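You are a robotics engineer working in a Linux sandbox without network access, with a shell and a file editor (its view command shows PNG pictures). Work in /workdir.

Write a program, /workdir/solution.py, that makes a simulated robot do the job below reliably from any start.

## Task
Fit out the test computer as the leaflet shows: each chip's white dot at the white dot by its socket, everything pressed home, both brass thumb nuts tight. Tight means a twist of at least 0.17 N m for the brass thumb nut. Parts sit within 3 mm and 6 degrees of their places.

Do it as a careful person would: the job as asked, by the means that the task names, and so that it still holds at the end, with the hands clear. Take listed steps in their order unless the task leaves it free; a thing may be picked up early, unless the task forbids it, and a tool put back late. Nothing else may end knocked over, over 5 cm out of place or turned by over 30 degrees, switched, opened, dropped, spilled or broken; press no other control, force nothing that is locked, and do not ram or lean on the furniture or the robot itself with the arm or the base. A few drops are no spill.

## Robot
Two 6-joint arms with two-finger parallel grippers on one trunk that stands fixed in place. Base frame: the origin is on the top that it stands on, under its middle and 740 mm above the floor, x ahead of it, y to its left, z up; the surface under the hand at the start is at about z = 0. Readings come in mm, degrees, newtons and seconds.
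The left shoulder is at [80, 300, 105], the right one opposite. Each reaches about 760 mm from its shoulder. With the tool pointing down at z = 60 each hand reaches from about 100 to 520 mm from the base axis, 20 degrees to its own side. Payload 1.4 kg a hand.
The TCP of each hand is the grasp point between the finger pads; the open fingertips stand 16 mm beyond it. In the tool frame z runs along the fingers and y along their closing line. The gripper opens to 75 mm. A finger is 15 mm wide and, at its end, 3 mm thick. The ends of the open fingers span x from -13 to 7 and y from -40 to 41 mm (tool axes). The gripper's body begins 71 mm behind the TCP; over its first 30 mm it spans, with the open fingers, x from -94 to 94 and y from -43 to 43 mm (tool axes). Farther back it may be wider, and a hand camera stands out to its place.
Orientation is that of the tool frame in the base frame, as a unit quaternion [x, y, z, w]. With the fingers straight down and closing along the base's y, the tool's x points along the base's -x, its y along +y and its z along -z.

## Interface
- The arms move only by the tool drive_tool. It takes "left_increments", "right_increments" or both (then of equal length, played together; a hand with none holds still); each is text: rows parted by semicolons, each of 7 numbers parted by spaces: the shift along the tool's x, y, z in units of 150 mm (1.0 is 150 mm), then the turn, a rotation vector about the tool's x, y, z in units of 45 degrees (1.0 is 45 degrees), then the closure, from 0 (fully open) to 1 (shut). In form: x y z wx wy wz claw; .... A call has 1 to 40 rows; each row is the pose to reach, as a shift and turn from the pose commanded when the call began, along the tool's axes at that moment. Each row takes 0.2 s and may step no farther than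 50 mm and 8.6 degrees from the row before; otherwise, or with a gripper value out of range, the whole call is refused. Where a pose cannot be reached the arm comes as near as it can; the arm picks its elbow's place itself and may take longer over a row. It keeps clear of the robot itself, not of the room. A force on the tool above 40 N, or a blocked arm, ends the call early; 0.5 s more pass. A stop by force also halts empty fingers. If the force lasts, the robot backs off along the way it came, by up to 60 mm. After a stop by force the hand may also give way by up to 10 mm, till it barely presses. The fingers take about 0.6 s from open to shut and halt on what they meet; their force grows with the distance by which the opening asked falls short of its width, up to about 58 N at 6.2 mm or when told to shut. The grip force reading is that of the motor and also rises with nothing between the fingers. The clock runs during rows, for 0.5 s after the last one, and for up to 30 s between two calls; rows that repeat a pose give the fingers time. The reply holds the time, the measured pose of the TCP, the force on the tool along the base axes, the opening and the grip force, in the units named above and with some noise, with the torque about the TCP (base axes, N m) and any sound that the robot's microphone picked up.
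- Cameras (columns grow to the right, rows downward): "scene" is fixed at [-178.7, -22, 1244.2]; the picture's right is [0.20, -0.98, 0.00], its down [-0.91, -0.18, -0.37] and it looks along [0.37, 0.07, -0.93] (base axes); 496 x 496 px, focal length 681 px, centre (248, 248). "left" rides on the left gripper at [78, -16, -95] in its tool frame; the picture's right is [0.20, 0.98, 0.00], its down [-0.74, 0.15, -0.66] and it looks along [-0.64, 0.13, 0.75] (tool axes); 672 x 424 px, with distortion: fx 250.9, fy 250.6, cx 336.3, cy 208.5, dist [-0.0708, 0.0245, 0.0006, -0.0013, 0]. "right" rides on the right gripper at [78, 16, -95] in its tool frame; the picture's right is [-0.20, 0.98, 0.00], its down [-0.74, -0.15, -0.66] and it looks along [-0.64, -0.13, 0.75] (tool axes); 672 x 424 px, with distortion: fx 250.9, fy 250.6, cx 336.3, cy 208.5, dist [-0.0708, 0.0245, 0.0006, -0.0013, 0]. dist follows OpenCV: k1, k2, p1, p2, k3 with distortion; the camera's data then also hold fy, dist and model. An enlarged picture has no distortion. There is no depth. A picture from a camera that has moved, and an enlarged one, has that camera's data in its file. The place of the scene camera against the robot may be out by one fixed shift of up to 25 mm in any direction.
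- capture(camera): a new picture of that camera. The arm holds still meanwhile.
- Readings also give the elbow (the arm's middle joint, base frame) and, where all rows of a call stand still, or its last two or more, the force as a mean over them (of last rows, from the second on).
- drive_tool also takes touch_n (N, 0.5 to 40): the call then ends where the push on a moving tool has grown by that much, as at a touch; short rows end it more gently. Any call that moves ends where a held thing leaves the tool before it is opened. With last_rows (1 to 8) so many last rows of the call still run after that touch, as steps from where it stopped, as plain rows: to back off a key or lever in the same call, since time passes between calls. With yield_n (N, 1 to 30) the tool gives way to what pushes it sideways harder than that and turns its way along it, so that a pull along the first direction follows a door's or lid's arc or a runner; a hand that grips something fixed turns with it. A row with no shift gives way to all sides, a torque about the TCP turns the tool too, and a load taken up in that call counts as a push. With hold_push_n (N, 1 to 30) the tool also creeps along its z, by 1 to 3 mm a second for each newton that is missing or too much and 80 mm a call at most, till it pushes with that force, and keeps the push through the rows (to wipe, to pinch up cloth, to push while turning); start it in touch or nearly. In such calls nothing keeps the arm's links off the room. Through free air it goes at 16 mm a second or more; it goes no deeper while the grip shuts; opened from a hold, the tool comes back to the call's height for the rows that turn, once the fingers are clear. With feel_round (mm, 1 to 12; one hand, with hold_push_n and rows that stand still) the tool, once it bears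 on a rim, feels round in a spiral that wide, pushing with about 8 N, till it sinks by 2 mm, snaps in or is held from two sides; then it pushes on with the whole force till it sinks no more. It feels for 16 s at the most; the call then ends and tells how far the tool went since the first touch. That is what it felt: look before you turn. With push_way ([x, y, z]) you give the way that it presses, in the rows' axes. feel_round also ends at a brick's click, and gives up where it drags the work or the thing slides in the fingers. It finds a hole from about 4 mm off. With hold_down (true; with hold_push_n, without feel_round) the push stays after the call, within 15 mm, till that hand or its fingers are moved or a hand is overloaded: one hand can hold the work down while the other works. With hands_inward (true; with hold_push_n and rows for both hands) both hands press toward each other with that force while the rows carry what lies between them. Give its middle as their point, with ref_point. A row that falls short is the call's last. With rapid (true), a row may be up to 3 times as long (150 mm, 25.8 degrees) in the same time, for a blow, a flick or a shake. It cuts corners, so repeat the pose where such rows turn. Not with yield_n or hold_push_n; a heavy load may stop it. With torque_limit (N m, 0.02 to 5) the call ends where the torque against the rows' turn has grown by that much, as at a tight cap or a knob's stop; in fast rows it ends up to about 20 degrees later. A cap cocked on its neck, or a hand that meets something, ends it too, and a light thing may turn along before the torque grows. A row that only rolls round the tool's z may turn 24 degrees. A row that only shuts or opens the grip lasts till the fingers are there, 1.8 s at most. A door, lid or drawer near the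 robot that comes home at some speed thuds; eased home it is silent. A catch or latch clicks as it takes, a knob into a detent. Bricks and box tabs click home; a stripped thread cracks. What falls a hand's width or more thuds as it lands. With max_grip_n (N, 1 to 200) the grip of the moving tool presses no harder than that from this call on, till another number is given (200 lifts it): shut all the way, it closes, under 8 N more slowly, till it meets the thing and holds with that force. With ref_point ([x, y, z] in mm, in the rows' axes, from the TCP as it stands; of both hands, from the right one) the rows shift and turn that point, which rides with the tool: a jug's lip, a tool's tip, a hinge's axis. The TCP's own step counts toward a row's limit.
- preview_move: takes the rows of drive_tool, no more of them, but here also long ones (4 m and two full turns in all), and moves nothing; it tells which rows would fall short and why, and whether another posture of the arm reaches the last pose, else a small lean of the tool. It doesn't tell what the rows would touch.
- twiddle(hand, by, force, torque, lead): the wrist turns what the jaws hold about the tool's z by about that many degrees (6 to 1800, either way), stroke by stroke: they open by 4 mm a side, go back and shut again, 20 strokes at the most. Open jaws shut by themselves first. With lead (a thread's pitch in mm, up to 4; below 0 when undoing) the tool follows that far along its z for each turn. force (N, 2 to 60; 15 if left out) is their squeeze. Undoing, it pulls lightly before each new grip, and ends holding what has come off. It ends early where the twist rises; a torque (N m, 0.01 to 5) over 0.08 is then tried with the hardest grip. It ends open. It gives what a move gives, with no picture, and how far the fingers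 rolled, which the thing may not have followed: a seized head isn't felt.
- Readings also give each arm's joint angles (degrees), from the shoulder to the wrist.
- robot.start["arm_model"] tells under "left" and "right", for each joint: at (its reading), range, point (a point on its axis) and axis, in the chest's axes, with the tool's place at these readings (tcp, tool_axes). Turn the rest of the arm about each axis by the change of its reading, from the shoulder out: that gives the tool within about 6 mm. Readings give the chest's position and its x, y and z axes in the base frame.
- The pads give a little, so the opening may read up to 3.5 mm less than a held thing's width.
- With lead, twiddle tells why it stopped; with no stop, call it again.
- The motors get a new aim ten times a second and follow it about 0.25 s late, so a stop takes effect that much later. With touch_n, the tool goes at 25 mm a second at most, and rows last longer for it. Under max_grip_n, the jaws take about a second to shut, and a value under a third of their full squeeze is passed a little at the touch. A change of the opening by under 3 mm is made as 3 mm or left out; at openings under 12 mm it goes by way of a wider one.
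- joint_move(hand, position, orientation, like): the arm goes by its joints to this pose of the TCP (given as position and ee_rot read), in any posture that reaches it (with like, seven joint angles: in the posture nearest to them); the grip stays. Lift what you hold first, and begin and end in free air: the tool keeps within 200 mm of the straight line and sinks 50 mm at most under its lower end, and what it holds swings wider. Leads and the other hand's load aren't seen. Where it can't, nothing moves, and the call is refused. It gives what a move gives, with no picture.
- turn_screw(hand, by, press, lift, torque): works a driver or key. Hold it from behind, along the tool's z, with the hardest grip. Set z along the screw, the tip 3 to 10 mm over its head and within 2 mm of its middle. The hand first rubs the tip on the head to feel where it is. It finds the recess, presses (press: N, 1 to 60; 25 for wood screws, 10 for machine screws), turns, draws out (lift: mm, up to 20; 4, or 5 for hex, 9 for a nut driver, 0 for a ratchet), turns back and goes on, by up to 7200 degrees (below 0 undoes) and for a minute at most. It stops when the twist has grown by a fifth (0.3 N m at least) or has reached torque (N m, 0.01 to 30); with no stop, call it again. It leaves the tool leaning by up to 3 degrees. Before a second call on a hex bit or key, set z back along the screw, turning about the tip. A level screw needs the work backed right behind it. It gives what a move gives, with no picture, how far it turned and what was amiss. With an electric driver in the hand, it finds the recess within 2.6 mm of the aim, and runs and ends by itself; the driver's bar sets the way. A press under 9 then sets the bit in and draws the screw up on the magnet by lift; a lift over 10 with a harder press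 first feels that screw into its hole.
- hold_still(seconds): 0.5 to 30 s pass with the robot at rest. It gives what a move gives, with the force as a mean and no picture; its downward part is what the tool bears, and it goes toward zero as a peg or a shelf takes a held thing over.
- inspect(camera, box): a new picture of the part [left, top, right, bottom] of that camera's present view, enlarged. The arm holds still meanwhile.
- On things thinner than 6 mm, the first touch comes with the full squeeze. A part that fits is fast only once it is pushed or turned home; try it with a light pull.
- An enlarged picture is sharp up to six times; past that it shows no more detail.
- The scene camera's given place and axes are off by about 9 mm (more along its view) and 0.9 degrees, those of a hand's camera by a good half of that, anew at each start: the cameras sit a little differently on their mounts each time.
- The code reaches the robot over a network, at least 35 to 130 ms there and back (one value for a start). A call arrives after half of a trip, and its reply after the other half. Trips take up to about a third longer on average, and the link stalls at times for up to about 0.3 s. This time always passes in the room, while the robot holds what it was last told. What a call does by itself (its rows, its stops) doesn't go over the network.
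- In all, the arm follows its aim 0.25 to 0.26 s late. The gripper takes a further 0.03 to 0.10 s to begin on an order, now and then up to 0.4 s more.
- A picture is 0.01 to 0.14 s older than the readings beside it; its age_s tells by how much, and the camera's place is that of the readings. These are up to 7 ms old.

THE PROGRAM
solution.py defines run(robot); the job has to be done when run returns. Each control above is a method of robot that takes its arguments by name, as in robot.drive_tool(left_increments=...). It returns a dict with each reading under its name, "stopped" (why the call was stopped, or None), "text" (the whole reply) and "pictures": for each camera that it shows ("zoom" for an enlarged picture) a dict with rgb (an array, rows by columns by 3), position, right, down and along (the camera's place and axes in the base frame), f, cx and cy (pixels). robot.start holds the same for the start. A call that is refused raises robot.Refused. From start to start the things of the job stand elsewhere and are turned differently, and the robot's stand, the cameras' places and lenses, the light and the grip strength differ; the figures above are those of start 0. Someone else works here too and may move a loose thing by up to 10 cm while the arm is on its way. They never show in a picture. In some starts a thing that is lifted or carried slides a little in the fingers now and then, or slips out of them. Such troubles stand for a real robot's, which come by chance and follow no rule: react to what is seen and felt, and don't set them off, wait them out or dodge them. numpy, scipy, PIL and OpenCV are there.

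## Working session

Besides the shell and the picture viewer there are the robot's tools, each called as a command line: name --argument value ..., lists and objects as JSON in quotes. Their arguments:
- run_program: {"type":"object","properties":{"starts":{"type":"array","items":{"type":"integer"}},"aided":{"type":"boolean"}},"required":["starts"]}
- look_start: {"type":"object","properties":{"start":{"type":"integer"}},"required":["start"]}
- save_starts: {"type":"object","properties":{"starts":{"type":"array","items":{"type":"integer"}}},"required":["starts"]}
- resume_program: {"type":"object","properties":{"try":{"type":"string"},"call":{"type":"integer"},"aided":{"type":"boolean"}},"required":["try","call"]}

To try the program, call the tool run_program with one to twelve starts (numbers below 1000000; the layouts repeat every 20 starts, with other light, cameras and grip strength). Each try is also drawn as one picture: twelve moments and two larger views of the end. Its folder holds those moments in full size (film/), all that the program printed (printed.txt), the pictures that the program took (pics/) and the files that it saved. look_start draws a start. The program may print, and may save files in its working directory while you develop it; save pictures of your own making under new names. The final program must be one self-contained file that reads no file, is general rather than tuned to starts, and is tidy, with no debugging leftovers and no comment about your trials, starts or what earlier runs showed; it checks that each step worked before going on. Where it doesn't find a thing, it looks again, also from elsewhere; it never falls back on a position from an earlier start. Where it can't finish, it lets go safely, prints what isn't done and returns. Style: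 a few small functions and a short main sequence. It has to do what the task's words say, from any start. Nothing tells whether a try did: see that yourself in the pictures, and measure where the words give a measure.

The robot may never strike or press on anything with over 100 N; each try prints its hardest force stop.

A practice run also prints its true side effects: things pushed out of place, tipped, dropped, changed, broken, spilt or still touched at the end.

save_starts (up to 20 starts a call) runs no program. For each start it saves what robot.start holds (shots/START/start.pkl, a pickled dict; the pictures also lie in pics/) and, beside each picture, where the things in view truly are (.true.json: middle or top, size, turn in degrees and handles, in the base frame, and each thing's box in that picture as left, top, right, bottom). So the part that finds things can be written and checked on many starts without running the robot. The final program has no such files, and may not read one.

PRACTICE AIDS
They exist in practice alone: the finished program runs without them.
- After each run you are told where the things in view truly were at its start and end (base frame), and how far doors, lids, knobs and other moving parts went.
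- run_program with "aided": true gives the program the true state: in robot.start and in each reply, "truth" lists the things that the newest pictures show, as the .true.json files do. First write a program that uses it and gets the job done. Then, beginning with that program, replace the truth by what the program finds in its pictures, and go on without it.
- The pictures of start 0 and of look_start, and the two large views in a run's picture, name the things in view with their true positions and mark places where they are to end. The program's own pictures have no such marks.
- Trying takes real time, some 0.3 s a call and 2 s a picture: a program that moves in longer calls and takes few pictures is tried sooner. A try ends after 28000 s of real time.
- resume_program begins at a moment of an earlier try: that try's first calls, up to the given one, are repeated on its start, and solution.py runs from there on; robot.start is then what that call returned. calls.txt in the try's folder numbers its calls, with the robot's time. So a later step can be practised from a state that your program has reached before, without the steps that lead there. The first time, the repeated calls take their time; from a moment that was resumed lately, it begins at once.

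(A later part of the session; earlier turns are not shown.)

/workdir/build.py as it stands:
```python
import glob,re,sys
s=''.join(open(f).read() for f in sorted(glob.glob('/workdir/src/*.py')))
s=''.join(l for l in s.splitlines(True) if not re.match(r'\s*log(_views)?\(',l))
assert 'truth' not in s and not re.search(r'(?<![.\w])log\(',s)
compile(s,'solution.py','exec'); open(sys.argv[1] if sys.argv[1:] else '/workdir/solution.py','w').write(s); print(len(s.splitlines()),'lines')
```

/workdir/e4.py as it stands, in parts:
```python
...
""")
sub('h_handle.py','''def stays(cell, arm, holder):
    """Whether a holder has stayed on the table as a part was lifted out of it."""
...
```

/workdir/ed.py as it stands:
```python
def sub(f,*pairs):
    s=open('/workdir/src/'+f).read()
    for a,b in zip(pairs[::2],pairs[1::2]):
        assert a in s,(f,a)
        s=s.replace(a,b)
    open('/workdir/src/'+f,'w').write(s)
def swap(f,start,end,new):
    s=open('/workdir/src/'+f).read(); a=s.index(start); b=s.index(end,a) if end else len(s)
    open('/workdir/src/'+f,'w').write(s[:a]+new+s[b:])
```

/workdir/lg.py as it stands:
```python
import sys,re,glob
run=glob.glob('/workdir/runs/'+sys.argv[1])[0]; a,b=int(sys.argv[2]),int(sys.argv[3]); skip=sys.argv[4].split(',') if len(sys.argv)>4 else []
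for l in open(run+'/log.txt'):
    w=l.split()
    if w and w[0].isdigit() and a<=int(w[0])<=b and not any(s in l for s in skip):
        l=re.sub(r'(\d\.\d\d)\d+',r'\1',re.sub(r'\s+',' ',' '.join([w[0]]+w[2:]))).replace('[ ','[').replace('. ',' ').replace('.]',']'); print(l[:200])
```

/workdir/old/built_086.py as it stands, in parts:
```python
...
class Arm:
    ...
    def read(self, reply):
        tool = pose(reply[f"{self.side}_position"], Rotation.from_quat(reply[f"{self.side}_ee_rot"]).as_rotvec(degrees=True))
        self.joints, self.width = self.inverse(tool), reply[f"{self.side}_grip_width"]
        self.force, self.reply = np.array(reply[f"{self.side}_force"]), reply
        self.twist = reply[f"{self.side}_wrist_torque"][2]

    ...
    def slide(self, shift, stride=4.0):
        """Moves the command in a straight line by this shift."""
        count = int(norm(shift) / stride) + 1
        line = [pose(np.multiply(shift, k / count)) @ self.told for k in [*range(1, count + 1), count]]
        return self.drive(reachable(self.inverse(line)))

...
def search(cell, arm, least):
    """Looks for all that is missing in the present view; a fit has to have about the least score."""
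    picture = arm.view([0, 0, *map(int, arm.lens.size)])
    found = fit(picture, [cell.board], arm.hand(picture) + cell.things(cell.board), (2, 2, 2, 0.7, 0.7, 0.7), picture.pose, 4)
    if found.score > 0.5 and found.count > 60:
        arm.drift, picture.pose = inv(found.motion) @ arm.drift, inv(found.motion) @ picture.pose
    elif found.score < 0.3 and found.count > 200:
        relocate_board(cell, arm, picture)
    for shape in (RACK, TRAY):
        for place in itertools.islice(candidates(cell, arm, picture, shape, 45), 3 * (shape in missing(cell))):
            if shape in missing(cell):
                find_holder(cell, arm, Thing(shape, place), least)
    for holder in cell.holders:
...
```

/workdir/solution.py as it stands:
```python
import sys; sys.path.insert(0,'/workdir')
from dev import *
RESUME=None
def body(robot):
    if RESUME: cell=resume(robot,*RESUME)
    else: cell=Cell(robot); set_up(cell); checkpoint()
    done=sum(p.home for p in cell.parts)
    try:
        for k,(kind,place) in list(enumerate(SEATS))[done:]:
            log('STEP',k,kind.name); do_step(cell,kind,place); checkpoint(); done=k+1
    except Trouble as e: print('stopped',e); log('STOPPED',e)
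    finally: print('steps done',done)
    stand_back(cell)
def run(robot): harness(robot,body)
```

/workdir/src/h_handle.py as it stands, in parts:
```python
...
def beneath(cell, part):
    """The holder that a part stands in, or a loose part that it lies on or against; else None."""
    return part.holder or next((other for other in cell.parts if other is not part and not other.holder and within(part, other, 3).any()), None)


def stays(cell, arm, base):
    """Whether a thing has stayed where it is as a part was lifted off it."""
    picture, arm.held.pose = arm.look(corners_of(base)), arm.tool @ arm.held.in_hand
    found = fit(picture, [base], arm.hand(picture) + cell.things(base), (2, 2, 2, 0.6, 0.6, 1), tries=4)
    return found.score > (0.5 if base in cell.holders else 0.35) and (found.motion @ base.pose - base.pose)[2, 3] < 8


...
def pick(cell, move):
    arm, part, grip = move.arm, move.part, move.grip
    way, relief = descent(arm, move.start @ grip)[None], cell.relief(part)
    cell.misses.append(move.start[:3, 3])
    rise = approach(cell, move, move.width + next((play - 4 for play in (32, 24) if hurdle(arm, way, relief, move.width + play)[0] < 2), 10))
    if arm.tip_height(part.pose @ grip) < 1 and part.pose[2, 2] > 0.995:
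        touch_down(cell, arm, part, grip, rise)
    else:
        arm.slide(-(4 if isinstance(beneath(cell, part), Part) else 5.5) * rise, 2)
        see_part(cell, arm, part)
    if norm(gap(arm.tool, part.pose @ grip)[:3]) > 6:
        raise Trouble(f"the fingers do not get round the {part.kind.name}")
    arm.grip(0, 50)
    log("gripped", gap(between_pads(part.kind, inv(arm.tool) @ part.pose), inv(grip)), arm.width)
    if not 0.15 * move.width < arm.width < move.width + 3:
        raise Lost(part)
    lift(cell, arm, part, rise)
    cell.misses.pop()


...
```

```bash
cd /workdir && grep -H " stays " runs/07[6-9]_*/log.txt runs/08*_*/log.txt | grep -v "TRAY\|RACK\|BOARD" | sed 's/  */ /g; s/runs\///; s/\/log.txt//' | cut -c1-130; grep -h " stays " runs/07[6-9]_*/log.txt runs/08*_*/log.txt | grep "TRAY\|RACK\|BOARD" | sed 's/  */ /g' | awk '{print $5, $6}' | sort -k2 -n | head -8; for r in 256 296 316 276; do echo == $r; python lg.py 087_start$r 350 376 | cut -c1-150 | grep -v "search\|LOOKOUT"; done
```

```text
077_start136: 392 758 fit#261 stays clamp bar 0.09 n=333 [-0.9 1.1 2.3 0.2 0. -0.1] 0.7s
078_start156: 282 548 fit#209 stays clamp bar 0.74 n=592 [ 2.9 -3.1 2. 0.2 -0.5 0.1] 0.7s
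086_start216: 493 984 fit#307 stays clamp bar 0.65 n=252 [ 3.1 -2.1 0.3 -0.8 -0.1 2.8] 0.2s
086_start236: 499 945 fit#339 stays clamp bar 0.19 n=599 [ 4.1 -0.9 0.4 0.1 0.2 0.7] 1.1s
087_start256: 362 701 fit#235 stays clamp bar 0.15 n=588 [ 3.2 -2.2 1.1 0.1 0. 0.6] 0.9s
087_start276: 369 707 fit#239 stays clamp bar 0.34 n=314 [ 1.5 -2.8 -2.2 0.4 0.1 -1. ] 0.8s
087_start296: 368 717 fit#241 stays clamp bar 0.14 n=629 [ 1.5 -1.3 0.3 0. 0.1 0.3] 0.9s
087_start316: 373 708 fit#231 stays clamp bar 0.77 n=641 [ 0.4 -1.2 1.5 0.8 -0.2 0.3] 0.1s
TRAY 0.28
TRAY 0.63
TRAY 0.64
TRAY 0.64
TRAY 0.65
TRAY 0.65
TRAY 0.66
TRAY 0.66
== 256
351 fit#230 sight BOARD 0.82 n=407 [1.2 -0.1 -0.5 0.3 0.2 -0.3] 0.1s
351 fit#231 seated 5
351 seen at seat 0.85 0.07 0.14 [0.04 0 0.08 -0.16 0.1 0.33]
351 CHECKPOINT
351 STEP 6 fuse
351 MOVE fuse right False grip 10.67 [490.86 -4.47 7.98 -0.45 0.23 -111.13] [-328.6 -0.63] tilt -29.99 [8.24 -0 17.66]
354 fit#232 sight fuse 0.80 n=74 [2.4 -1.4 -3.6 -0.5 0.3 -0.6] 0.4s
356 fit#233 sight fuse 0.71 n=176 [-0.6 1 0.4 -0.3 0.1 0.3] 0.4s
359 fit#234 sight fuse 0.72 n=167 [-0.5 0.5 0.1 -0.1 0.1 0 ] 0.3s
360 gripped [-1.31 0 0.25 -0 -0.45 -0 ] 17.8
361 held [-6 11 4] tilt 91 est 2 w 17.8 F [-0.5 0 -1 ]
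362 fit#235 stays clamp bar 0.15 n=588 [3.2 -2.2 1.1 0.1 0 0.6] 0.9s
363 held [-6 11 4] tilt 90 est 1 w 17.8 F [1.1 1.3 1.3]
364 TROUBLE Lost('the clamp bar is not where it was')
373 fit#237 fit_holder TRAY 0.84 n=529 [-1.2 -4.2 0 0.1 0 0.1] 0.2s
373 candidate 0.25 [493.17 41.87 3.9 ] -1
374 candidate 0.20 [484.59 10.02 3.9 ] -1
== 296
351 fit#235 sight BOARD 0.75 n=699 [-0.2 -0.2 0.3 0 0.1 -0.1] 0.2s
353 fit#236 sight BOARD 0.71 n=789 [-1.8 -0.2 -0.2 -0.2 0.5 -0.4] 0.4s
353 fit#237 seated 5
353 seen at seat 0.76 -0.07 0.15 [0.07 -0.1 -0.09 -0.11 -0.22 -0.25]
353 CHECKPOINT
353 STEP 6 fuse
353 MOVE fuse right False grip 11.59 [491.83 -3.88 7.01 -6.38 -3.51 -112.77] [-329.15 -1.5 ] tilt -29.99 [8.24 -0 17.66]
359 fit#238 sight fuse 0.69 n=126 [-0.9 -1.5 -1.5 0.6 -0.1 1.2] 0.6s
361 fit#239 sight fuse 0.72 n=168 [1.1 -0.6 -0.2 0.8 -0.2 0.3] 0.6s
365 fit#240 sight fuse 0.70 n=172 [-0.2 0.3 0.1 0.5 -0.2 0.2] 0.9s
366 gripped [0.62 0 0.66 -0 0.43 -0 ] 17.8
367 held [-7 8 4] tilt 92 est 5 w 17.8 F [-1.5 -0.3 -1.1]
368 fit#241 stays clamp bar 0.14 n=629 [1.5 -1.3 0.3 0 0.1 0.3] 0.9s
369 held [-7 8 4] tilt 91 est 4 w 17.8 F [2.7 2 1.5]
370 TROUBLE Lost('the clamp bar is not where it was')
== 316
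350 fit#219 sight BOARD 0.73 n=493 [-0.3 -0.2 0.1 -0.1 -0.1 0 ] 0.3s
350 fit#220 see_held fuse 0.52 n=124 [-0 -0.1 -0.1 -0 -0 0 ] 0.2s
350 fit#221 see_held fuse 0.56 n=117 [1.1 0 -0.6 -0.1 -3.2 0 ] 0.5s
350 miss [-0.02 -0.64 0.06 -0.02 0.1 0.28] in hand [-0.02 -0.09 -0.12 -0.03 -0.01 0.02]
351 held [-7 5 1] tilt 2 est 0 w 17.8 F [-0.8 -0.3 6.7]
352 held [-8 4 -0] tilt 3 est 0 w 17.8 F [-0.9 0.7 3.6]
353 held [-8 4 -0] tilt 3 est 0 w 17.8 F [-1.1 1.3 2.8]
354 fit#222 sight BOARD 0.69 n=499 [1 0.6 0.2 -0 -0 0 ] 0.2s
354 fit#223 see_held fuse 0.62 n=65 [-0 -0.2 -0.1 -0.1 0 0.1] 0.0s
354 fit#224 see_held fuse 0.61 n=64 [0.1 -0.2 -0.2 -0.1 0 0.1] 0.1s
354 pushed 20 0.53 5.13 [-0.37 -0.29 0.53 -0.02 -0.31 -0.2 ] [-1.1 1.3 2.8]
357 fit#225 sight BOARD 0.71 n=591 [-0.3 0.1 -0.1 0.2 0.2 0 ] 0.2s
359 fit#226 sight BOARD 0.86 n=463 [0.9 -0.8 0.3 -0.2 -0.1 0.2] 0.1s
359 fit#227 seated 5
359 seen at seat 0.68 0.42 0.26 [-0.04 -0.23 0.43 0.05 -0.05 0.04]
359 CHECKPOINT
359 STEP 6 fuse
359 MOVE fuse right False grip 10.66 [491.78 -5.82 7.64 -0.41 -0.08 -111.82] [-328.91 0.11] tilt -29.99 [8.24 -0 17.66]
365 fit#228 sight fuse 0.88 n=114 [-0.1 0.1 -1.5 -1.1 0.4 -0.1] 0.2s
367 fit#229 sight fuse 0.71 n=162 [1.2 -0.4 -0.9 0.2 0.2 0.2] 0.4s
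370 fit#230 sight fuse 0.68 n=165 [0.1 0.4 -0.2 -0.1 0.3 0.2] 0.3s
371 gripped [0.16 0 -0.99 -0 -0.29 -0 ] 17.8
372 held [-8 7 3] tilt 91 est 2 w 17.8 F [-1 0.2 -0.7]
373 fit#231 stays clamp bar 0.77 n=641 [0.4 -1.2 1.5 0.8 -0.2 0.3] 0.1s
374 held [-7 -2 -1] tilt 89 est 1 w 17.8 F [1 1.9 0.8]
375 held [-8 -1 -0] tilt 89 est 0 w 17.8 F [-0.3 1 1.1]
376 held [-9 -1 -0] tilt 89 est 0 w 17.8 F [-1.8 -0.6 7 ]
== 276
350 fit#230 sight BOARD 0.68 n=494 [0.5 0.4 -0.2 0.1 0.1 -0 ] 0.3s
350 fit#231 see_held fuse 0.61 n=65 [0 -0.1 -0.1 -0.1 -0 0.1] 0.1s
350 fit#232 see_held fuse 0.39 n=42 [0.3 -0.1 -0.2 -0 -0.7 -0 ] 0.2s
350 pushed 20 0.32 5.27 [-0.02 -0.24 0.3 0.08 -0.58 0.02] [-1.3 1.6 2.7]
353 fit#233 sight BOARD 0.69 n=573 [0.3 0.6 0.1 -0 0.1 0.2] 0.3s
355 fit#234 sight BOARD 0.81 n=578 [0.6 1.8 -1.5 0.1 0.4 0.2] 0.1s
355 fit#235 seated 5
355 seen at seat 0.84 0.57 0.75 [0.28 0.12 0.49 1.32 -2.3 1.13]
355 CHECKPOINT
355 STEP 6 fuse
355 MOVE fuse right False grip 16.42 [493.88 -4.96 4.42 -9.57 -0.64 -113.17] [-330.24 -0.23] tilt -38.00 [10.44 0.58 17.22]
361 fit#236 sight fuse 0.60 n=164 [-2 0.4 -1.7 0.1 -0.2 2.9] 0.8s
363 fit#237 sight fuse 0.45 n=157 [1.4 1 -0.5 -0.2 -0.2 0.4] 0.4s
366 fit#238 sight fuse 0.50 n=125 [-1 1 -0.8 0 -0.3 0.8] 0.7s
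367 gripped [0.07 -2.14 -2.19 9.21 0.23 11.84] 17.8
368 held [-8 -0 7] tilt 94 est 8 w 17.8 F [-2.3 -0.9 -0.6]
369 fit#239 stays clamp bar 0.34 n=314 [1.5 -2.8 -2.2 0.4 0.1 -1 ] 0.8s
370 held [-8 0 6] tilt 94 est 8 w 17.8 F [6.1 1.6 3.1]
371 TROUBLE Lost('the clamp bar is not where it was')
```

```bash
cd /workdir && cp -r src old/src_087 && python - <<'EOF'
from ed import *
sub('h_handle.py',
'found.score > (0.5 if base in cell.holders else 0.35) and', 'found.score > 0.5 and',
'arm.slide(-(4 if isinstance(beneath(cell, part), Part) else 5.5) * rise, 2)', 'arm.slide(-(3 if isinstance(beneath(cell, part), Part) else 5.5) * rise, 2)')
EOF
python build.py && cp solution.py old/built_088.py && python - <<'EOF'
import ast,builtins
src=open('/workdir/solution.py').read()
tree=ast.parse(src)
print(len(src.splitlines()),'lines')
import importlib.util
spec=importlib.util.spec_from_file_location('s','/workdir/solution.py'); m=importlib.util.module_from_spec(spec); spec.loader.exec_module(m)
names={n.id for n in ast.walk(tree) if isinstance(n,ast.Name) and isinstance(n.ctx,ast.Load)}
bound={n.id for n in ast.walk(tree) if isinstance(n,ast.Name) and not isinstance(n.ctx,ast.Load)}|{a.arg for a in ast.walk(tree) if isinstance(a,ast.arg)}|{n.name for n in ast.walk(tree) if isinstance(n,(ast.FunctionDef,ast.ClassDef,ast.ExceptHandler))}
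print('undefined:',names-bound-set(dir(m))-set(dir(builtins)))
EOF
grep -n "log(\|truth\|open(\|pickle\|log_views" solution.py; diff old/built_086.py solution.py; ls -d runs/*start4[0-9][0-9] 2>/dev/null
```

```text
2164 lines
2164 lines
undefined: set()
280:        self.log = np.log(cv2.GaussianBlur((self.rgb / tint).astype(np.float32), (0, 0), 0.8) + DARK)
356:    depth, colour, shiny = depth.reshape(4, -1), np.log(paint[:, :3] + DARK).reshape(4, -1, 3), paint[:, 3].reshape(4, -1).any(0)
477:    difference = log_colours - np.log(np.array(paint[:3], np.float32) + DARK)
490:    paints = np.log(np.array([kind.shape.paints[0, :3] for kind in similar]) + DARK)
1231:        on_top = seen >= len(screens) and score > 0.3 and likeness(np.log(paint[0, :3] + DARK), shape.paints[0]) < 0.3
1112a1113,1117
> def bearers(cell, part):
>     """The relief of what a part may lie on or against. A fuse is too small to bear anything else."""
>     return Relief(cell.things(part, *[other for other in cell.parts if other.kind is LYING_FUSE and part.kind is not LYING_FUSE]))
> 
> 
1119c1124
<     """Adds a part to the known ones, if such a one is missing and there is room for it."""
---
>     """Adds a part to the known ones, if such a one is missing and there is room for it. A fuse that would lie inside it is forgotten."""
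1121c1126
<         cell.parts.append(part)
---
>         cell.parts = [other for other in cell.parts if other.kind is not LYING_FUSE or within(other, part, -1).mean() < 0.15] + [part]
1181c1186
<     picture, relief, middle = arm.look(corners_of(part, 15)), Relief(cell.things()), middle_of(part.kind)
---
>     picture, relief, middle = arm.look(corners_of(part, 15)), bearers(cell, part), middle_of(part.kind)
1201c1206
<     picture, middle, relief = arm.look(corners_of(part, 15)), middle_of(part.kind), Relief(cell.things(part))
---
>     picture, middle, relief = arm.look(corners_of(part, 15)), middle_of(part.kind), bearers(cell, part)
1680c1685
<     return found.score > (0.5 if base in cell.holders else 0.35) and (found.motion @ base.pose - base.pose)[2, 3] < 8
---
>     return found.score > 0.5 and (found.motion @ base.pose - base.pose)[2, 3] < 8
1707c1712
<         arm.slide(-(4 if isinstance(beneath(cell, part), Part) else 5.5) * rise, 2)
---
>         arm.slide(-(3 if isinstance(beneath(cell, part), Part) else 5.5) * rise, 2)
```

run_program --starts '[410,411,412,413,414,415,416,417,418,419,420,421]'

```text
start 410: the program ran to its end; ended at 2350 s after 1132 calls; force stops 0; side effects: none; picture: runs/088_start410/film.png
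truly, at the start (base frame, mm): card clamp bar middle [467.0, 375.0, 4.0], turned 6.0 degrees; processor chip middle [123.0, 545.0, 16.0], turned -96.0 degrees; video chip middle [217.0, 575.0, 16.0], turned 84.0 degrees; test rom chip middle [131.0, 618.0, 16.0], turned 84.0 degrees; test rom chip middle [175.0, 606.0, 16.0], turned -96.0 degrees; clock chip middle [168.0, 539.0, 18.0], turned -96.0 degrees; heat sink middle [132.0, 379.0, 6.0], turned 172.0 degrees; blade fuse middle [134.0, 691.0, 3.0], turned -45.0 degrees; blade fuse middle [227.0, 492.0, 4.0], turned -166.0 degrees; memory module middle [181.0, 64.0, 20.0], turned -86.0 degrees; memory module middle [209.0, 66.0, 20.0], turned -86.0 degrees; memory module middle [237.0, 68.0, 20.0], turned -86.0 degrees; memory module middle [265.0, 71.0, 20.0], turned -86.0 degrees; blue plug-in card middle [334.0, 76.0, 41.0], turned -86.0 degrees; yellow plug-in card middle [368.0, 78.0, 41.0], turned -86.0 degrees; red plug-in card middle [301.0, 73.0, 41.0], turned -86.0 degrees
truly, at the end (base frame, mm): card clamp bar middle [361.0, 385.0, 90.0], turned -90.0 degrees; processor chip middle [277.0, 418.0, 20.0], turned -90.0 degrees; video chip middle [277.0, 346.0, 20.0], turned -90.0 degrees; test rom chip middle [277.0, 233.0, 20.0], turned -90.0 degrees; test rom chip middle [277.0, 284.0, 20.0], turned -90.0 degrees; clock chip middle [237.0, 422.0, 23.0], turned -91.0 degrees; heat sink middle [277.0, 346.0, 29.0], turned 90.0 degrees; blade fuse middle [239.0, 314.0, 27.0], turned 90.0 degrees; blade fuse middle [239.0, 356.0, 27.0], turned 90.0 degrees; memory module middle [376.0, 262.0, 29.0], turned -90.0 degrees; memory module middle [400.0, 262.0, 29.0], turned -90.0 degrees; memory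 module middle [352.0, 262.0, 29.0], turned -90.0 degrees; memory module middle [328.0, 262.0, 29.0], turned -90.0 degrees; blue plug-in card middle [334.0, 385.0, 52.0], turned -90.0 degrees; yellow plug-in card middle [360.0, 385.0, 52.0], turned -90.0 degrees; red plug-in card middle [386.0, 385.0, 52.0], turned -90.0 degrees
Done: every part is home and both thumb nuts are tight.

start 411: the program ran to its end; ended at 2243 s after 1071 calls; force stops 0; side effects: none; picture: runs/088_start411/film.png
truly, at the start (base frame, mm): card clamp bar middle [83.0, 100.0, 4.0], turned 127.0 degrees; video chip middle [257.0, 427.0, 16.0], turned 97.0 degrees; clock chip middle [217.0, 380.0, 18.0], turned -83.0 degrees; heat sink middle [413.0, 299.0, 6.0], turned -165.0 degrees; blade fuse middle [-23.0, 412.0, 3.0], turned -52.0 degrees; blade fuse middle [126.0, 233.0, 3.0], turned 89.0 degrees; memory module middle [167.0, -54.0, 20.0], turned -108.0 degrees; memory module middle [194.0, -63.0, 20.0], turned -108.0 degrees; memory module middle [221.0, -71.0, 20.0], turned -108.0 degrees; memory module middle [247.0, -80.0, 20.0], turned -108.0 degrees; blue plug-in card middle [314.0, -101.0, 41.0], turned -108.0 degrees; yellow plug-in card middle [346.0, -111.0, 41.0], turned -108.0 degrees; red plug-in card middle [281.0, -91.0, 41.0], turned -108.0 degrees; brass thumb nut middle [403.0, 111.0, 7.0], turned -23.0 degrees; brass thumb nut middle [429.0, 1.0, 7.0], turned -70.0 degrees; control panel middle [305.0, -288.0, 28.0], turned 0.0 degrees
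truly, at the end (base frame, mm): card clamp bar middle [310.0, 234.0, 90.0], turned -90.0 degrees; processor chip middle [227.0, 268.0, 20.0], turned -90.0 degrees; test rom chip middle [227.0, 134.0, 20.0], turned -90.0 degrees; test rom chip middle [227.0, 83.0, 20.0], turned -90.0 degrees; clock chip middle [187.0, 272.0, 23.0], turned -90.0 degrees; heat sink middle [227.0, 196.0, 29.0], turned 90.0 degrees; blade fuse middle [189.0, 164.0, 27.0], turned -90.0 degrees; blade fuse middle [189.0, 206.0, 27.0], turned 90.0 degrees; memory module middle [350.0, 112.0, 29.0], turned -90.0 degrees; memory module middle [326.0, 112.0, 29.0], turned -90.0 degrees; memory module middle [302.0, 112.0, 29.0], turned -90.0 degrees; memory module middle [278.0, 112.0, 29.0], turned -90.0 degrees; blue plug-in card middle [284.0, 235.0, 52.0], turned -90.0 degrees; yellow plug-in card middle [310.0, 235.0, 52.0], turned -90.0 degrees; red plug-in card middle [336.0, 235.0, 52.0], turned -90.0 degrees; brass thumb nut middle [360.0, 235.0, 101.0], turned 154.0 degrees
Done: every part is home and both thumb nuts are tight.

start 412: the program ran to its end; ended at 2527 s after 1212 calls; force stops 1, the hardest at 40 N; side effects: none; picture: runs/088_start412/film.png
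truly, at the start (base frame, mm): card clamp bar middle [469.0, 103.0, 4.0], turned 22.0 degrees; processor chip middle [257.0, 223.0, 16.0], turned -89.0 degrees; video chip middle [346.0, 266.0, 16.0], turned 91.0 degrees; test rom chip middle [255.0, 297.0, 16.0], turned 91.0 degrees; test rom chip middle [300.0, 291.0, 16.0], turned -89.0 degrees; clock chip middle [302.0, 223.0, 18.0], turned -89.0 degrees; heat sink middle [365.0, 380.0, 6.0], turned -166.0 degrees; blade fuse middle [395.0, 259.0, 9.0], turned 137.0 degrees; blade fuse middle [296.0, 362.0, 3.0], turned 15.0 degrees; memory module middle [228.0, -255.0, 20.0], turned -83.0 degrees; memory module middle [256.0, -251.0, 20.0], turned -83.0 degrees; memory module middle [284.0, -248.0, 20.0], turned -83.0 degrees; memory module middle [311.0, -245.0, 20.0], turned -83.0 degrees; blue plug-in card middle [381.0, -236.0, 41.0], turned -83.0 degrees; yellow plug-in card middle [414.0, -232.0, 41.0], turned -83.0 degrees; red plug-in card middle [347.0, -240.0, 41.0], turned -83.0 degrees
truly, at the end (base frame, mm): card clamp bar middle [361.0, 85.0, 90.0], turned 90.0 degrees; processor chip middle [277.0, 118.0, 20.0], turned -90.0 degrees; video chip middle [277.0, 46.0, 20.0], turned -90.0 degrees; test rom chip middle [277.0, -67.0, 20.0], turned -90.0 degrees; test rom chip middle [277.0, -16.0, 20.0], turned -90.0 degrees; clock chip middle [237.0, 122.0, 23.0], turned -90.0 degrees; heat sink middle [277.0, 46.0, 29.0], turned 90.0 degrees; blade fuse middle [239.0, 14.0, 27.0], turned 90.0 degrees; blade fuse middle [239.0, 56.0, 27.0], turned 90.0 degrees; memory module middle [328.0, -37.0, 29.0], turned -90.0 degrees; memory module middle [352.0, -37.0, 29.0], turned -90.0 degrees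; memory module middle [376.0, -37.0, 29.0], turned -90.0 degrees; memory module middle [400.0, -37.0, 29.0], turned -90.0 degrees; blue plug-in card middle [334.0, 86.0, 52.0], turned -90.0 degrees; yellow plug-in card middle [360.0, 85.0, 52.0], turned -90.0 degrees; red plug-in card middle [386.0, 86.0, 52.0], turned -90.0 degrees
Done: every part is home and both thumb nuts are tight.

start 413: the program ran to its end; ended at 2545 s after 1176 calls; force stops 0; side effects: none; picture: runs/088_start413/film.png
truly, at the start (base frame, mm): card clamp bar middle [467.0, 111.0, 4.0], turned 20.0 degrees; processor chip middle [244.0, 211.0, 16.0], turned -86.0 degrees; video chip middle [331.0, 257.0, 16.0], turned 94.0 degrees; test rom chip middle [239.0, 284.0, 16.0], turned 94.0 degrees; test rom chip middle [285.0, 280.0, 16.0], turned -86.0 degrees; clock chip middle [289.0, 212.0, 18.0], turned -86.0 degrees; heat sink middle [474.0, 253.0, 6.0], turned -95.0 degrees; blade fuse middle [256.0, 391.0, 3.0], turned -31.0 degrees; blade fuse middle [164.0, 208.0, 3.0], turned -29.0 degrees; memory module middle [159.0, -190.0, 20.0], turned -86.0 degrees; memory module middle [187.0, -188.0, 20.0], turned -86.0 degrees; memory module middle [215.0, -186.0, 20.0], turned -86.0 degrees; memory module middle [242.0, -184.0, 20.0], turned -86.0 degrees; blue plug-in card middle [312.0, -179.0, 41.0], turned -86.0 degrees; yellow plug-in card middle [346.0, -177.0, 41.0], turned -86.0 degrees; red plug-in card middle [278.0, -181.0, 41.0], turned -86.0 degrees
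truly, at the end (base frame, mm): card clamp bar middle [362.0, 86.0, 90.0], turned 90.0 degrees; processor chip middle [277.0, 118.0, 20.0], turned -90.0 degrees; video chip middle [277.0, 46.0, 20.0], turned -90.0 degrees; test rom chip middle [277.0, -67.0, 20.0], turned -90.0 degrees; test rom chip middle [277.0, -16.0, 20.0], turned -90.0 degrees; clock chip middle [237.0, 122.0, 23.0], turned -90.0 degrees; heat sink middle [277.0, 46.0, 29.0], turned 90.0 degrees; blade fuse middle [239.0, 14.0, 27.0], turned -90.0 degrees; blade fuse middle [239.0, 56.0, 27.0], turned -90.0 degrees; memory module middle [328.0, -38.0, 29.0], turned -90.0 degrees; memory module middle [352.0, -38.0, 29.0], turned -90.0 degrees; memory module middle [376.0, -38.0, 29.0], turned -90.0 degrees; memory module middle [400.0, -37.0, 29.0], turned -90.0 degrees; blue plug-in card middle [334.0, 85.0, 52.0], turned -90.0 degrees; yellow plug-in card middle [360.0, 85.0, 52.0], turned -90.0 degrees; red plug-in card middle [386.0, 85.0, 52.0], turned -90.0 degrees
Done: every part is home and both thumb nuts are tight.

start 414: the program ran to its end; ended at 2229 s after 1045 calls; force stops 0; side effects: none; picture: runs/088_start414/film.png
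truly, at the start (base frame, mm): card clamp bar middle [453.0, 345.0, 4.0], turned 1.0 degrees; processor chip middle [180.0, 481.0, 16.0], turned -83.0 degrees; video chip middle [264.0, 532.0, 16.0], turned 97.0 degrees; test rom chip middle [171.0, 554.0, 16.0], turned 97.0 degrees; test rom chip middle [217.0, 553.0, 16.0], turned -83.0 degrees; clock chip middle [246.0, 465.0, 12.0], turned 102.0 degrees; heat sink middle [471.0, 219.0, 6.0], turned -169.0 degrees; blade fuse middle [479.0, 481.0, 3.0], turned 45.0 degrees; blade fuse middle [352.0, 514.0, 9.0], turned -11.0 degrees; memory module middle [121.0, 72.0, 20.0], turned -111.0 degrees; memory module middle [147.0, 62.0, 20.0], turned -111.0 degrees; memory module middle [173.0, 52.0, 20.0], turned -111.0 degrees; memory module middle [199.0, 42.0, 20.0], turned -111.0 degrees; blue plug-in card middle [264.0, 18.0, 41.0], turned -111.0 degrees; yellow plug-in card middle [296.0, 6.0, 41.0], turned -111.0 degrees; red plug-in card middle [232.0, 30.0, 41.0], turned -111.0 degrees
truly, at the end (base frame, mm): card clamp bar middle [361.0, 335.0, 90.0], turned -90.0 degrees; processor chip middle [277.0, 368.0, 20.0], turned -90.0 degrees; test rom chip middle [277.0, 234.0, 20.0], turned -90.0 degrees; test rom chip middle [277.0, 183.0, 20.0], turned -90.0 degrees; clock chip middle [237.0, 372.0, 23.0], turned -90.0 degrees; heat sink middle [277.0, 296.0, 29.0], turned 90.0 degrees; blade fuse middle [239.0, 264.0, 27.0], turned -90.0 degrees; blade fuse middle [239.0, 306.0, 27.0], turned 90.0 degrees; memory module middle [328.0, 212.0, 29.0], turned -90.0 degrees; memory module middle [400.0, 212.0, 29.0], turned -90.0 degrees; memory module middle [376.0, 212.0, 29.0], turned -90.0 degrees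; memory module middle [352.0, 212.0, 29.0], turned -90.0 degrees; blue plug-in card middle [334.0, 335.0, 52.0], turned -90.0 degrees; yellow plug-in card middle [360.0, 335.0, 52.0], turned -90.0 degrees; red plug-in card middle [386.0, 335.0, 52.0], turned -90.0 degrees; brass thumb nut middle [312.0, 335.0, 101.0], turned 135.0 degrees
Done: every part is home and both thumb nuts are tight.

start 415: the program ran to its end; ended at 1990 s after 990 calls; force stops 0; side effects: none; picture: runs/088_start415/film.png
truly, at the start (base frame, mm): card clamp bar middle [151.0, 489.0, 4.0], turned -139.0 degrees; processor chip middle [245.0, 593.0, 16.0], turned -106.0 degrees; video chip middle [343.0, 607.0, 16.0], turned 74.0 degrees; test rom chip middle [265.0, 664.0, 16.0], turned 74.0 degrees; test rom chip middle [307.0, 645.0, 16.0], turned -106.0 degrees; clock chip middle [288.0, 580.0, 18.0], turned -106.0 degrees; heat sink middle [137.0, 336.0, 6.0], turned 92.0 degrees; blade fuse middle [474.0, 453.0, 3.0], turned 146.0 degrees; blade fuse middle [415.0, 595.0, 9.0], turned 28.0 degrees; memory module middle [108.0, 87.0, 20.0], turned -95.0 degrees; memory module middle [136.0, 85.0, 20.0], turned -95.0 degrees; memory module middle [163.0, 82.0, 20.0], turned -95.0 degrees; memory module middle [191.0, 80.0, 20.0], turned -95.0 degrees; blue plug-in card middle [261.0, 74.0, 41.0], turned -95.0 degrees; yellow plug-in card middle [295.0, 71.0, 41.0], turned -95.0 degrees; red plug-in card middle [227.0, 77.0, 41.0], turned -95.0 degrees
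truly, at the end (base frame, mm): card clamp bar middle [151.0, 489.0, 4.0], turned -139.0 degrees; processor chip middle [277.0, 418.0, 20.0], turned -90.0 degrees; video chip middle [277.0, 346.0, 20.0], turned -90.0 degrees; test rom chip middle [277.0, 284.0, 20.0], turned -90.0 degrees; clock chip middle [237.0, 422.0, 23.0], turned -90.0 degrees; heat sink middle [163.0, 347.0, 10.0], turned 107.0 degrees; blade fuse middle [239.0, 314.0, 26.0], turned -90.0 degrees; blade fuse middle [239.0, 356.0, 26.0], turned 90.0 degrees; memory module middle [108.0, 87.0, 20.0], turned -95.0 degrees; memory module middle [136.0, 85.0, 20.0], turned -95.0 degrees; memory module middle [163.0, 82.0, 20.0], turned -95.0 degrees; memory module middle [191.0, 80.0, 20.0], turned -95.0 degrees; blue plug-in card middle [261.0, 74.0, 41.0], turned -95.0 degrees; yellow plug-in card middle [295.0, 71.0, 41.0], turned -95.0 degrees; red plug-in card middle [227.0, 77.0, 41.0], turned -95.0 degrees; brass thumb nut middle [414.0, 161.0, 7.0], turned 139.0 degrees
Stopped: the heat sink can't be fitted (no heat sink is in sight). Not fitted: heat sink, memory module, memory module, memory module, memory module, red card, yellow card, blue card, clamp bar, thumb nut, thumb nut.

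start 416: the program ran to its end; ended at 2431 s after 1169 calls; force stops 0; side effects: none; picture: runs/088_start416/film.png
truly, at the start (base frame, mm): card clamp bar middle [477.0, 44.0, 4.0], turned 1.0 degrees; processor chip middle [233.0, 204.0, 16.0], turned -86.0 degrees; video chip middle [320.0, 251.0, 16.0], turned 94.0 degrees; test rom chip middle [228.0, 278.0, 16.0], turned 94.0 degrees; test rom chip middle [273.0, 274.0, 16.0], turned -86.0 degrees; clock chip middle [278.0, 206.0, 18.0], turned -86.0 degrees; heat sink middle [384.0, 363.0, 6.0], turned -144.0 degrees; blade fuse middle [482.0, -5.0, 11.0], turned 159.0 degrees; blade fuse middle [447.0, 106.0, 3.0], turned 5.0 degrees; memory module middle [166.0, -205.0, 20.0], turned -85.0 degrees; memory module middle [194.0, -202.0, 20.0], turned -85.0 degrees; memory module middle [222.0, -200.0, 20.0], turned -85.0 degrees; memory module middle [250.0, -197.0, 20.0], turned -85.0 degrees; blue plug-in card middle [319.0, -191.0, 41.0], turned -85.0 degrees; yellow plug-in card middle [353.0, -187.0, 41.0], turned -85.0 degrees; red plug-in card middle [285.0, -194.0, 41.0], turned -85.0 degrees
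truly, at the end (base frame, mm): card clamp bar middle [361.0, 86.0, 90.0], turned 90.0 degrees; processor chip middle [277.0, 118.0, 20.0], turned -90.0 degrees; test rom chip middle [278.0, -67.0, 20.0], turned -90.0 degrees; test rom chip middle [277.0, -16.0, 20.0], turned -90.0 degrees; clock chip middle [237.0, 122.0, 23.0], turned -90.0 degrees; heat sink middle [277.0, 46.0, 29.0], turned 90.0 degrees; blade fuse middle [239.0, 14.0, 27.0], turned -90.0 degrees; blade fuse middle [239.0, 56.0, 27.0], turned 90.0 degrees; memory module middle [328.0, -38.0, 29.0], turned -90.0 degrees; memory module middle [352.0, -37.0, 29.0], turned -90.0 degrees; memory module middle [376.0, -37.0, 29.0], turned -90.0 degrees; memory module middle [400.0, -37.0, 29.0], turned -90.0 degrees; blue plug-in card middle [334.0, 85.0, 52.0], turned -90.0 degrees; yellow plug-in card middle [360.0, 86.0, 52.0], turned -90.0 degrees; red plug-in card middle [386.0, 86.0, 52.0], turned -90.0 degrees; brass thumb nut middle [410.0, 86.0, 101.0], turned -112.0 degrees
Done: every part is home and both thumb nuts are tight.

start 417: the program ran to its end; ended at 2338 s after 1115 calls; force stops 0; side effects: none; picture: runs/088_start417/film.png
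truly, at the start (base frame, mm): card clamp bar middle [451.0, 208.0, 4.0], turned 5.0 degrees; video chip middle [289.0, 404.0, 16.0], turned 87.0 degrees; clock chip middle [242.0, 365.0, 18.0], turned -93.0 degrees; heat sink middle [413.0, 514.0, 6.0], turned 10.0 degrees; blade fuse middle [418.0, 357.0, 3.0], turned -165.0 degrees; blade fuse middle [337.0, 498.0, 3.0], turned -59.0 degrees; memory module middle [165.0, -73.0, 20.0], turned -82.0 degrees; memory module middle [193.0, -69.0, 20.0], turned -82.0 degrees; memory module middle [221.0, -65.0, 20.0], turned -82.0 degrees; memory module middle [249.0, -61.0, 20.0], turned -82.0 degrees; blue plug-in card middle [318.0, -52.0, 41.0], turned -82.0 degrees; yellow plug-in card middle [351.0, -47.0, 41.0], turned -82.0 degrees; red plug-in card middle [284.0, -56.0, 41.0], turned -82.0 degrees; brass thumb nut middle [453.0, 81.0, 7.0], turned -1.0 degrees; brass thumb nut middle [487.0, -64.0, 7.0], turned -52.0 degrees; control panel middle [355.0, -288.0, 28.0], turned 0.0 degrees
truly, at the end (base frame, mm): card clamp bar middle [362.0, 234.0, 90.0], turned 90.0 degrees; processor chip middle [277.0, 268.0, 20.0], turned -90.0 degrees; video chip middle [277.0, 196.0, 20.0], turned -90.0 degrees; test rom chip middle [277.0, 134.0, 20.0], turned -90.0 degrees; test rom chip middle [277.0, 83.0, 20.0], turned -90.0 degrees; clock chip middle [237.0, 272.0, 23.0], turned -91.0 degrees; heat sink middle [277.0, 196.0, 29.0], turned -90.0 degrees; blade fuse middle [239.0, 164.0, 27.0], turned 90.0 degrees; blade fuse middle [239.0, 206.0, 27.0], turned -90.0 degrees; memory module middle [400.0, 112.0, 29.0], turned -90.0 degrees; memory module middle [376.0, 112.0, 29.0], turned -90.0 degrees;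 memory module middle [352.0, 112.0, 29.0], turned -90.0 degrees; memory module middle [328.0, 112.0, 29.0], turned -90.0 degrees; blue plug-in card middle [334.0, 235.0, 52.0], turned -90.0 degrees; yellow plug-in card middle [360.0, 235.0, 52.0], turned -90.0 degrees; red plug-in card middle [386.0, 235.0, 52.0], turned -90.0 degrees
Done: every part is home and both thumb nuts are tight.

start 418: the program ran to its end; ended at 2253 s after 1074 calls; force stops 0; side effects: none; picture: runs/088_start418/film.png
truly, at the start (base frame, mm): card clamp bar middle [469.0, 451.0, 4.0], turned -16.0 degrees; processor chip middle [240.0, 522.0, 16.0], turned -90.0 degrees; video chip middle [330.0, 563.0, 16.0], turned 90.0 degrees; test rom chip middle [240.0, 596.0, 16.0], turned 90.0 degrees; test rom chip middle [285.0, 589.0, 16.0], turned -90.0 degrees; clock chip middle [285.0, 521.0, 18.0], turned -90.0 degrees; heat sink middle [153.0, 441.0, 6.0], turned 42.0 degrees; blade fuse middle [461.0, 554.0, 3.0], turned -167.0 degrees; blade fuse middle [382.0, 699.0, 3.0], turned -23.0 degrees; memory module middle [198.0, 71.0, 20.0], turned -87.0 degrees; memory module middle [226.0, 73.0, 20.0], turned -87.0 degrees; memory module middle [254.0, 74.0, 20.0], turned -87.0 degrees; memory module middle [282.0, 76.0, 20.0], turned -87.0 degrees; blue plug-in card middle [351.0, 79.0, 41.0], turned -87.0 degrees; yellow plug-in card middle [385.0, 81.0, 41.0], turned -87.0 degrees; red plug-in card middle [317.0, 77.0, 41.0], turned -87.0 degrees
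truly, at the end (base frame, mm): card clamp bar middle [361.0, 386.0, 90.0], turned -90.0 degrees; processor chip middle [277.0, 418.0, 20.0], turned -90.0 degrees; video chip middle [277.0, 346.0, 20.0], turned -90.0 degrees; test rom chip middle [277.0, 284.0, 20.0], turned -90.0 degrees; clock chip middle [237.0, 422.0, 23.0], turned -90.0 degrees; heat sink middle [277.0, 346.0, 29.0], turned -90.0 degrees; blade fuse middle [239.0, 356.0, 27.0], turned -90.0 degrees; blade fuse middle [239.0, 314.0, 27.0], turned 90.0 degrees; memory module middle [376.0, 262.0, 29.0], turned -90.0 degrees; memory module middle [352.0, 262.0, 29.0], turned -90.0 degrees; memory module middle [328.0, 262.0, 29.0], turned -90.0 degrees; blue plug-in card middle [334.0, 385.0, 52.0], turned -90.0 degrees; yellow plug-in card middle [360.0, 385.0, 52.0], turned -90.0 degrees; red plug-in card middle [386.0, 385.0, 52.0], turned -90.0 degrees; brass thumb nut middle [410.0, 385.0, 101.0], turned -12.0 degrees; brass thumb nut middle [312.0, 385.0, 101.0], turned 104.0 degrees
Done: every part is home and both thumb nuts are tight.

start 419: the program ran to its end; ended at 127 s after 56 calls; force stops 0; side effects: none; picture: runs/088_start419/film.png
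truly, at the start (base frame, mm): card clamp bar middle [427.0, 225.0, 4.0], turned -14.0 degrees; processor chip middle [73.0, 457.0, 16.0], turned -88.0 degrees; video chip middle [162.0, 500.0, 16.0], turned 92.0 degrees; test rom chip middle [71.0, 531.0, 16.0], turned 92.0 degrees; test rom chip middle [116.0, 525.0, 16.0], turned -88.0 degrees; clock chip middle [118.0, 457.0, 18.0], turned -88.0 degrees; heat sink middle [304.0, 540.0, 6.0], turned -97.0 degrees; blade fuse middle [372.0, 481.0, 3.0], turned -97.0 degrees; blade fuse middle [110.0, 624.0, 3.0], turned -1.0 degrees; memory module middle [124.0, 62.0, 20.0], turned -100.0 degrees; memory module middle [152.0, 57.0, 20.0], turned -100.0 degrees; memory module middle [179.0, 52.0, 20.0], turned -100.0 degrees; memory module middle [207.0, 47.0, 20.0], turned -100.0 degrees; blue plug-in card middle [276.0, 36.0, 41.0], turned -100.0 degrees; yellow plug-in card middle [309.0, 30.0, 41.0], turned -100.0 degrees; red plug-in card middle [242.0, 41.0, 41.0], turned -100.0 degrees
truly, at the end (base frame, mm): card clamp bar middle [427.0, 225.0, 4.0], turned -14.0 degrees; processor chip middle [73.0, 457.0, 16.0], turned -88.0 degrees; video chip middle [162.0, 500.0, 16.0], turned 92.0 degrees; test rom chip middle [71.0, 531.0, 16.0], turned 92.0 degrees; test rom chip middle [116.0, 525.0, 16.0], turned -88.0 degrees; clock chip middle [118.0, 457.0, 18.0], turned -88.0 degrees; heat sink middle [304.0, 540.0, 6.0], turned -97.0 degrees; blade fuse middle [372.0, 481.0, 3.0], turned -97.0 degrees; blade fuse middle [110.0, 624.0, 3.0], turned -1.0 degrees; memory module middle [124.0, 62.0, 20.0], turned -100.0 degrees; memory module middle [152.0, 57.0, 20.0], turned -100.0 degrees; memory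 module middle [179.0, 52.0, 20.0], turned -100.0 degrees; memory module middle [207.0, 47.0, 20.0], turned -100.0 degrees; blue plug-in card middle [276.0, 36.0, 41.0], turned -100.0 degrees; yellow plug-in card middle [309.0, 30.0, 41.0], turned -100.0 degrees; red plug-in card middle [242.0, 41.0, 41.0], turned -100.0 degrees
Stopped: there is no clear way. Not fitted: processor, video chip, ROM, ROM, clock chip, fuse, fuse, heat sink, memory module, memory module, memory module, memory module, red card, yellow card, blue card, clamp bar, thumb nut, thumb nut.

start 420: the program ran to its end; ended at 2328 s after 1065 calls; force stops 0; side effects: none; picture: runs/088_start420/film.png
truly, at the start (base frame, mm): card clamp bar middle [471.0, 128.0, 4.0], turned -160.0 degrees; processor chip middle [260.0, 240.0, 16.0], turned -68.0 degrees; video chip middle [328.0, 312.0, 16.0], turned 112.0 degrees; test rom chip middle [232.0, 308.0, 16.0], turned 112.0 degrees; test rom chip middle [276.0, 319.0, 16.0], turned -68.0 degrees; clock chip middle [338.0, 227.0, 9.0], turned 161.0 degrees; heat sink middle [466.0, 234.0, 6.0], turned -108.0 degrees; blade fuse middle [135.0, 266.0, 3.0], turned -176.0 degrees; blade fuse middle [367.0, 178.0, 3.0], turned -164.0 degrees; memory module middle [184.0, -258.0, 20.0], turned -79.0 degrees; memory module middle [211.0, -252.0, 20.0], turned -79.0 degrees; memory module middle [239.0, -247.0, 20.0], turned -79.0 degrees; memory module middle [266.0, -242.0, 20.0], turned -79.0 degrees; blue plug-in card middle [335.0, -229.0, 41.0], turned -79.0 degrees; yellow plug-in card middle [368.0, -222.0, 41.0], turned -79.0 degrees; red plug-in card middle [301.0, -235.0, 41.0], turned -79.0 degrees
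truly, at the end (base frame, mm): card clamp bar middle [361.0, 85.0, 90.0], turned -90.0 degrees; processor chip middle [277.0, 118.0, 20.0], turned -90.0 degrees; video chip middle [277.0, 46.0, 20.0], turned -90.0 degrees; test rom chip middle [277.0, -67.0, 20.0], turned -90.0 degrees; test rom chip middle [277.0, -16.0, 20.0], turned -90.0 degrees; clock chip middle [237.0, 122.0, 23.0], turned -90.0 degrees; heat sink middle [277.0, 46.0, 29.0], turned -90.0 degrees; blade fuse middle [239.0, 14.0, 27.0], turned -90.0 degrees; blade fuse middle [239.0, 56.0, 27.0], turned -90.0 degrees; memory module middle [328.0, -38.0, 29.0], turned -90.0 degrees; memory module middle [352.0, -38.0, 29.0], turned -90.0 degrees; memory module middle [376.0, -38.0, 29.0], turned -90.0 degrees; memory module middle [400.0, -38.0, 29.0], turned -90.0 degrees; blue plug-in card middle [334.0, 85.0, 52.0], turned -90.0 degrees; yellow plug-in card middle [360.0, 85.0, 52.0], turned -90.0 degrees; red plug-in card middle [386.0, 85.0, 52.0], turned -90.0 degrees
Done: every part is home and both thumb nuts are tight.

start 421: the program ran to its end; ended at 2322 s after 1117 calls; force stops 1, the hardest at 40 N; side effects: none; picture: runs/088_start421/film.png
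truly, at the start (base frame, mm): card clamp bar middle [478.0, 422.0, 4.0], turned 16.0 degrees; processor chip middle [226.0, 520.0, 16.0], turned -89.0 degrees; video chip middle [315.0, 562.0, 16.0], turned 91.0 degrees; test rom chip middle [225.0, 594.0, 16.0], turned 91.0 degrees; test rom chip middle [270.0, 588.0, 16.0], turned -89.0 degrees; clock chip middle [271.0, 520.0, 18.0], turned -89.0 degrees; heat sink middle [453.0, 664.0, 6.0], turned -21.0 degrees; blade fuse middle [290.0, 693.0, 3.0], turned 10.0 degrees; blade fuse middle [359.0, 486.0, 6.0], turned 92.0 degrees; memory module middle [157.0, 103.0, 20.0], turned -97.0 degrees; memory module middle [185.0, 100.0, 20.0], turned -97.0 degrees; memory module middle [212.0, 97.0, 20.0], turned -97.0 degrees; memory module middle [240.0, 94.0, 20.0], turned -97.0 degrees; blue plug-in card middle [309.0, 86.0, 41.0], turned -97.0 degrees; yellow plug-in card middle [343.0, 82.0, 41.0], turned -97.0 degrees; red plug-in card middle [276.0, 90.0, 41.0], turned -97.0 degrees
truly, at the end (base frame, mm): card clamp bar middle [360.0, 385.0, 90.0], turned -90.0 degrees; processor chip middle [277.0, 418.0, 20.0], turned -90.0 degrees; video chip middle [277.0, 346.0, 20.0], turned -90.0 degrees; test rom chip middle [277.0, 284.0, 20.0], turned -90.0 degrees; test rom chip middle [277.0, 233.0, 20.0], turned -90.0 degrees; clock chip middle [237.0, 422.0, 23.0], turned -90.0 degrees; heat sink middle [277.0, 346.0, 29.0], turned -90.0 degrees; blade fuse middle [239.0, 314.0, 27.0], turned 90.0 degrees; blade fuse middle [239.0, 356.0, 27.0], turned -90.0 degrees; memory module middle [352.0, 262.0, 29.0], turned -90.0 degrees; memory module middle [376.0, 262.0, 29.0], turned -90.0 degrees; memory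 module middle [400.0, 262.0, 29.0], turned -90.0 degrees; memory module middle [328.0, 262.0, 29.0], turned -90.0 degrees; blue plug-in card middle [334.0, 385.0, 52.0], turned -90.0 degrees; yellow plug-in card middle [360.0, 385.0, 52.0], turned -90.0 degrees; red plug-in card middle [386.0, 385.0, 52.0], turned -90.0 degrees
Done: every part is home and both thumb nuts are tight.
```

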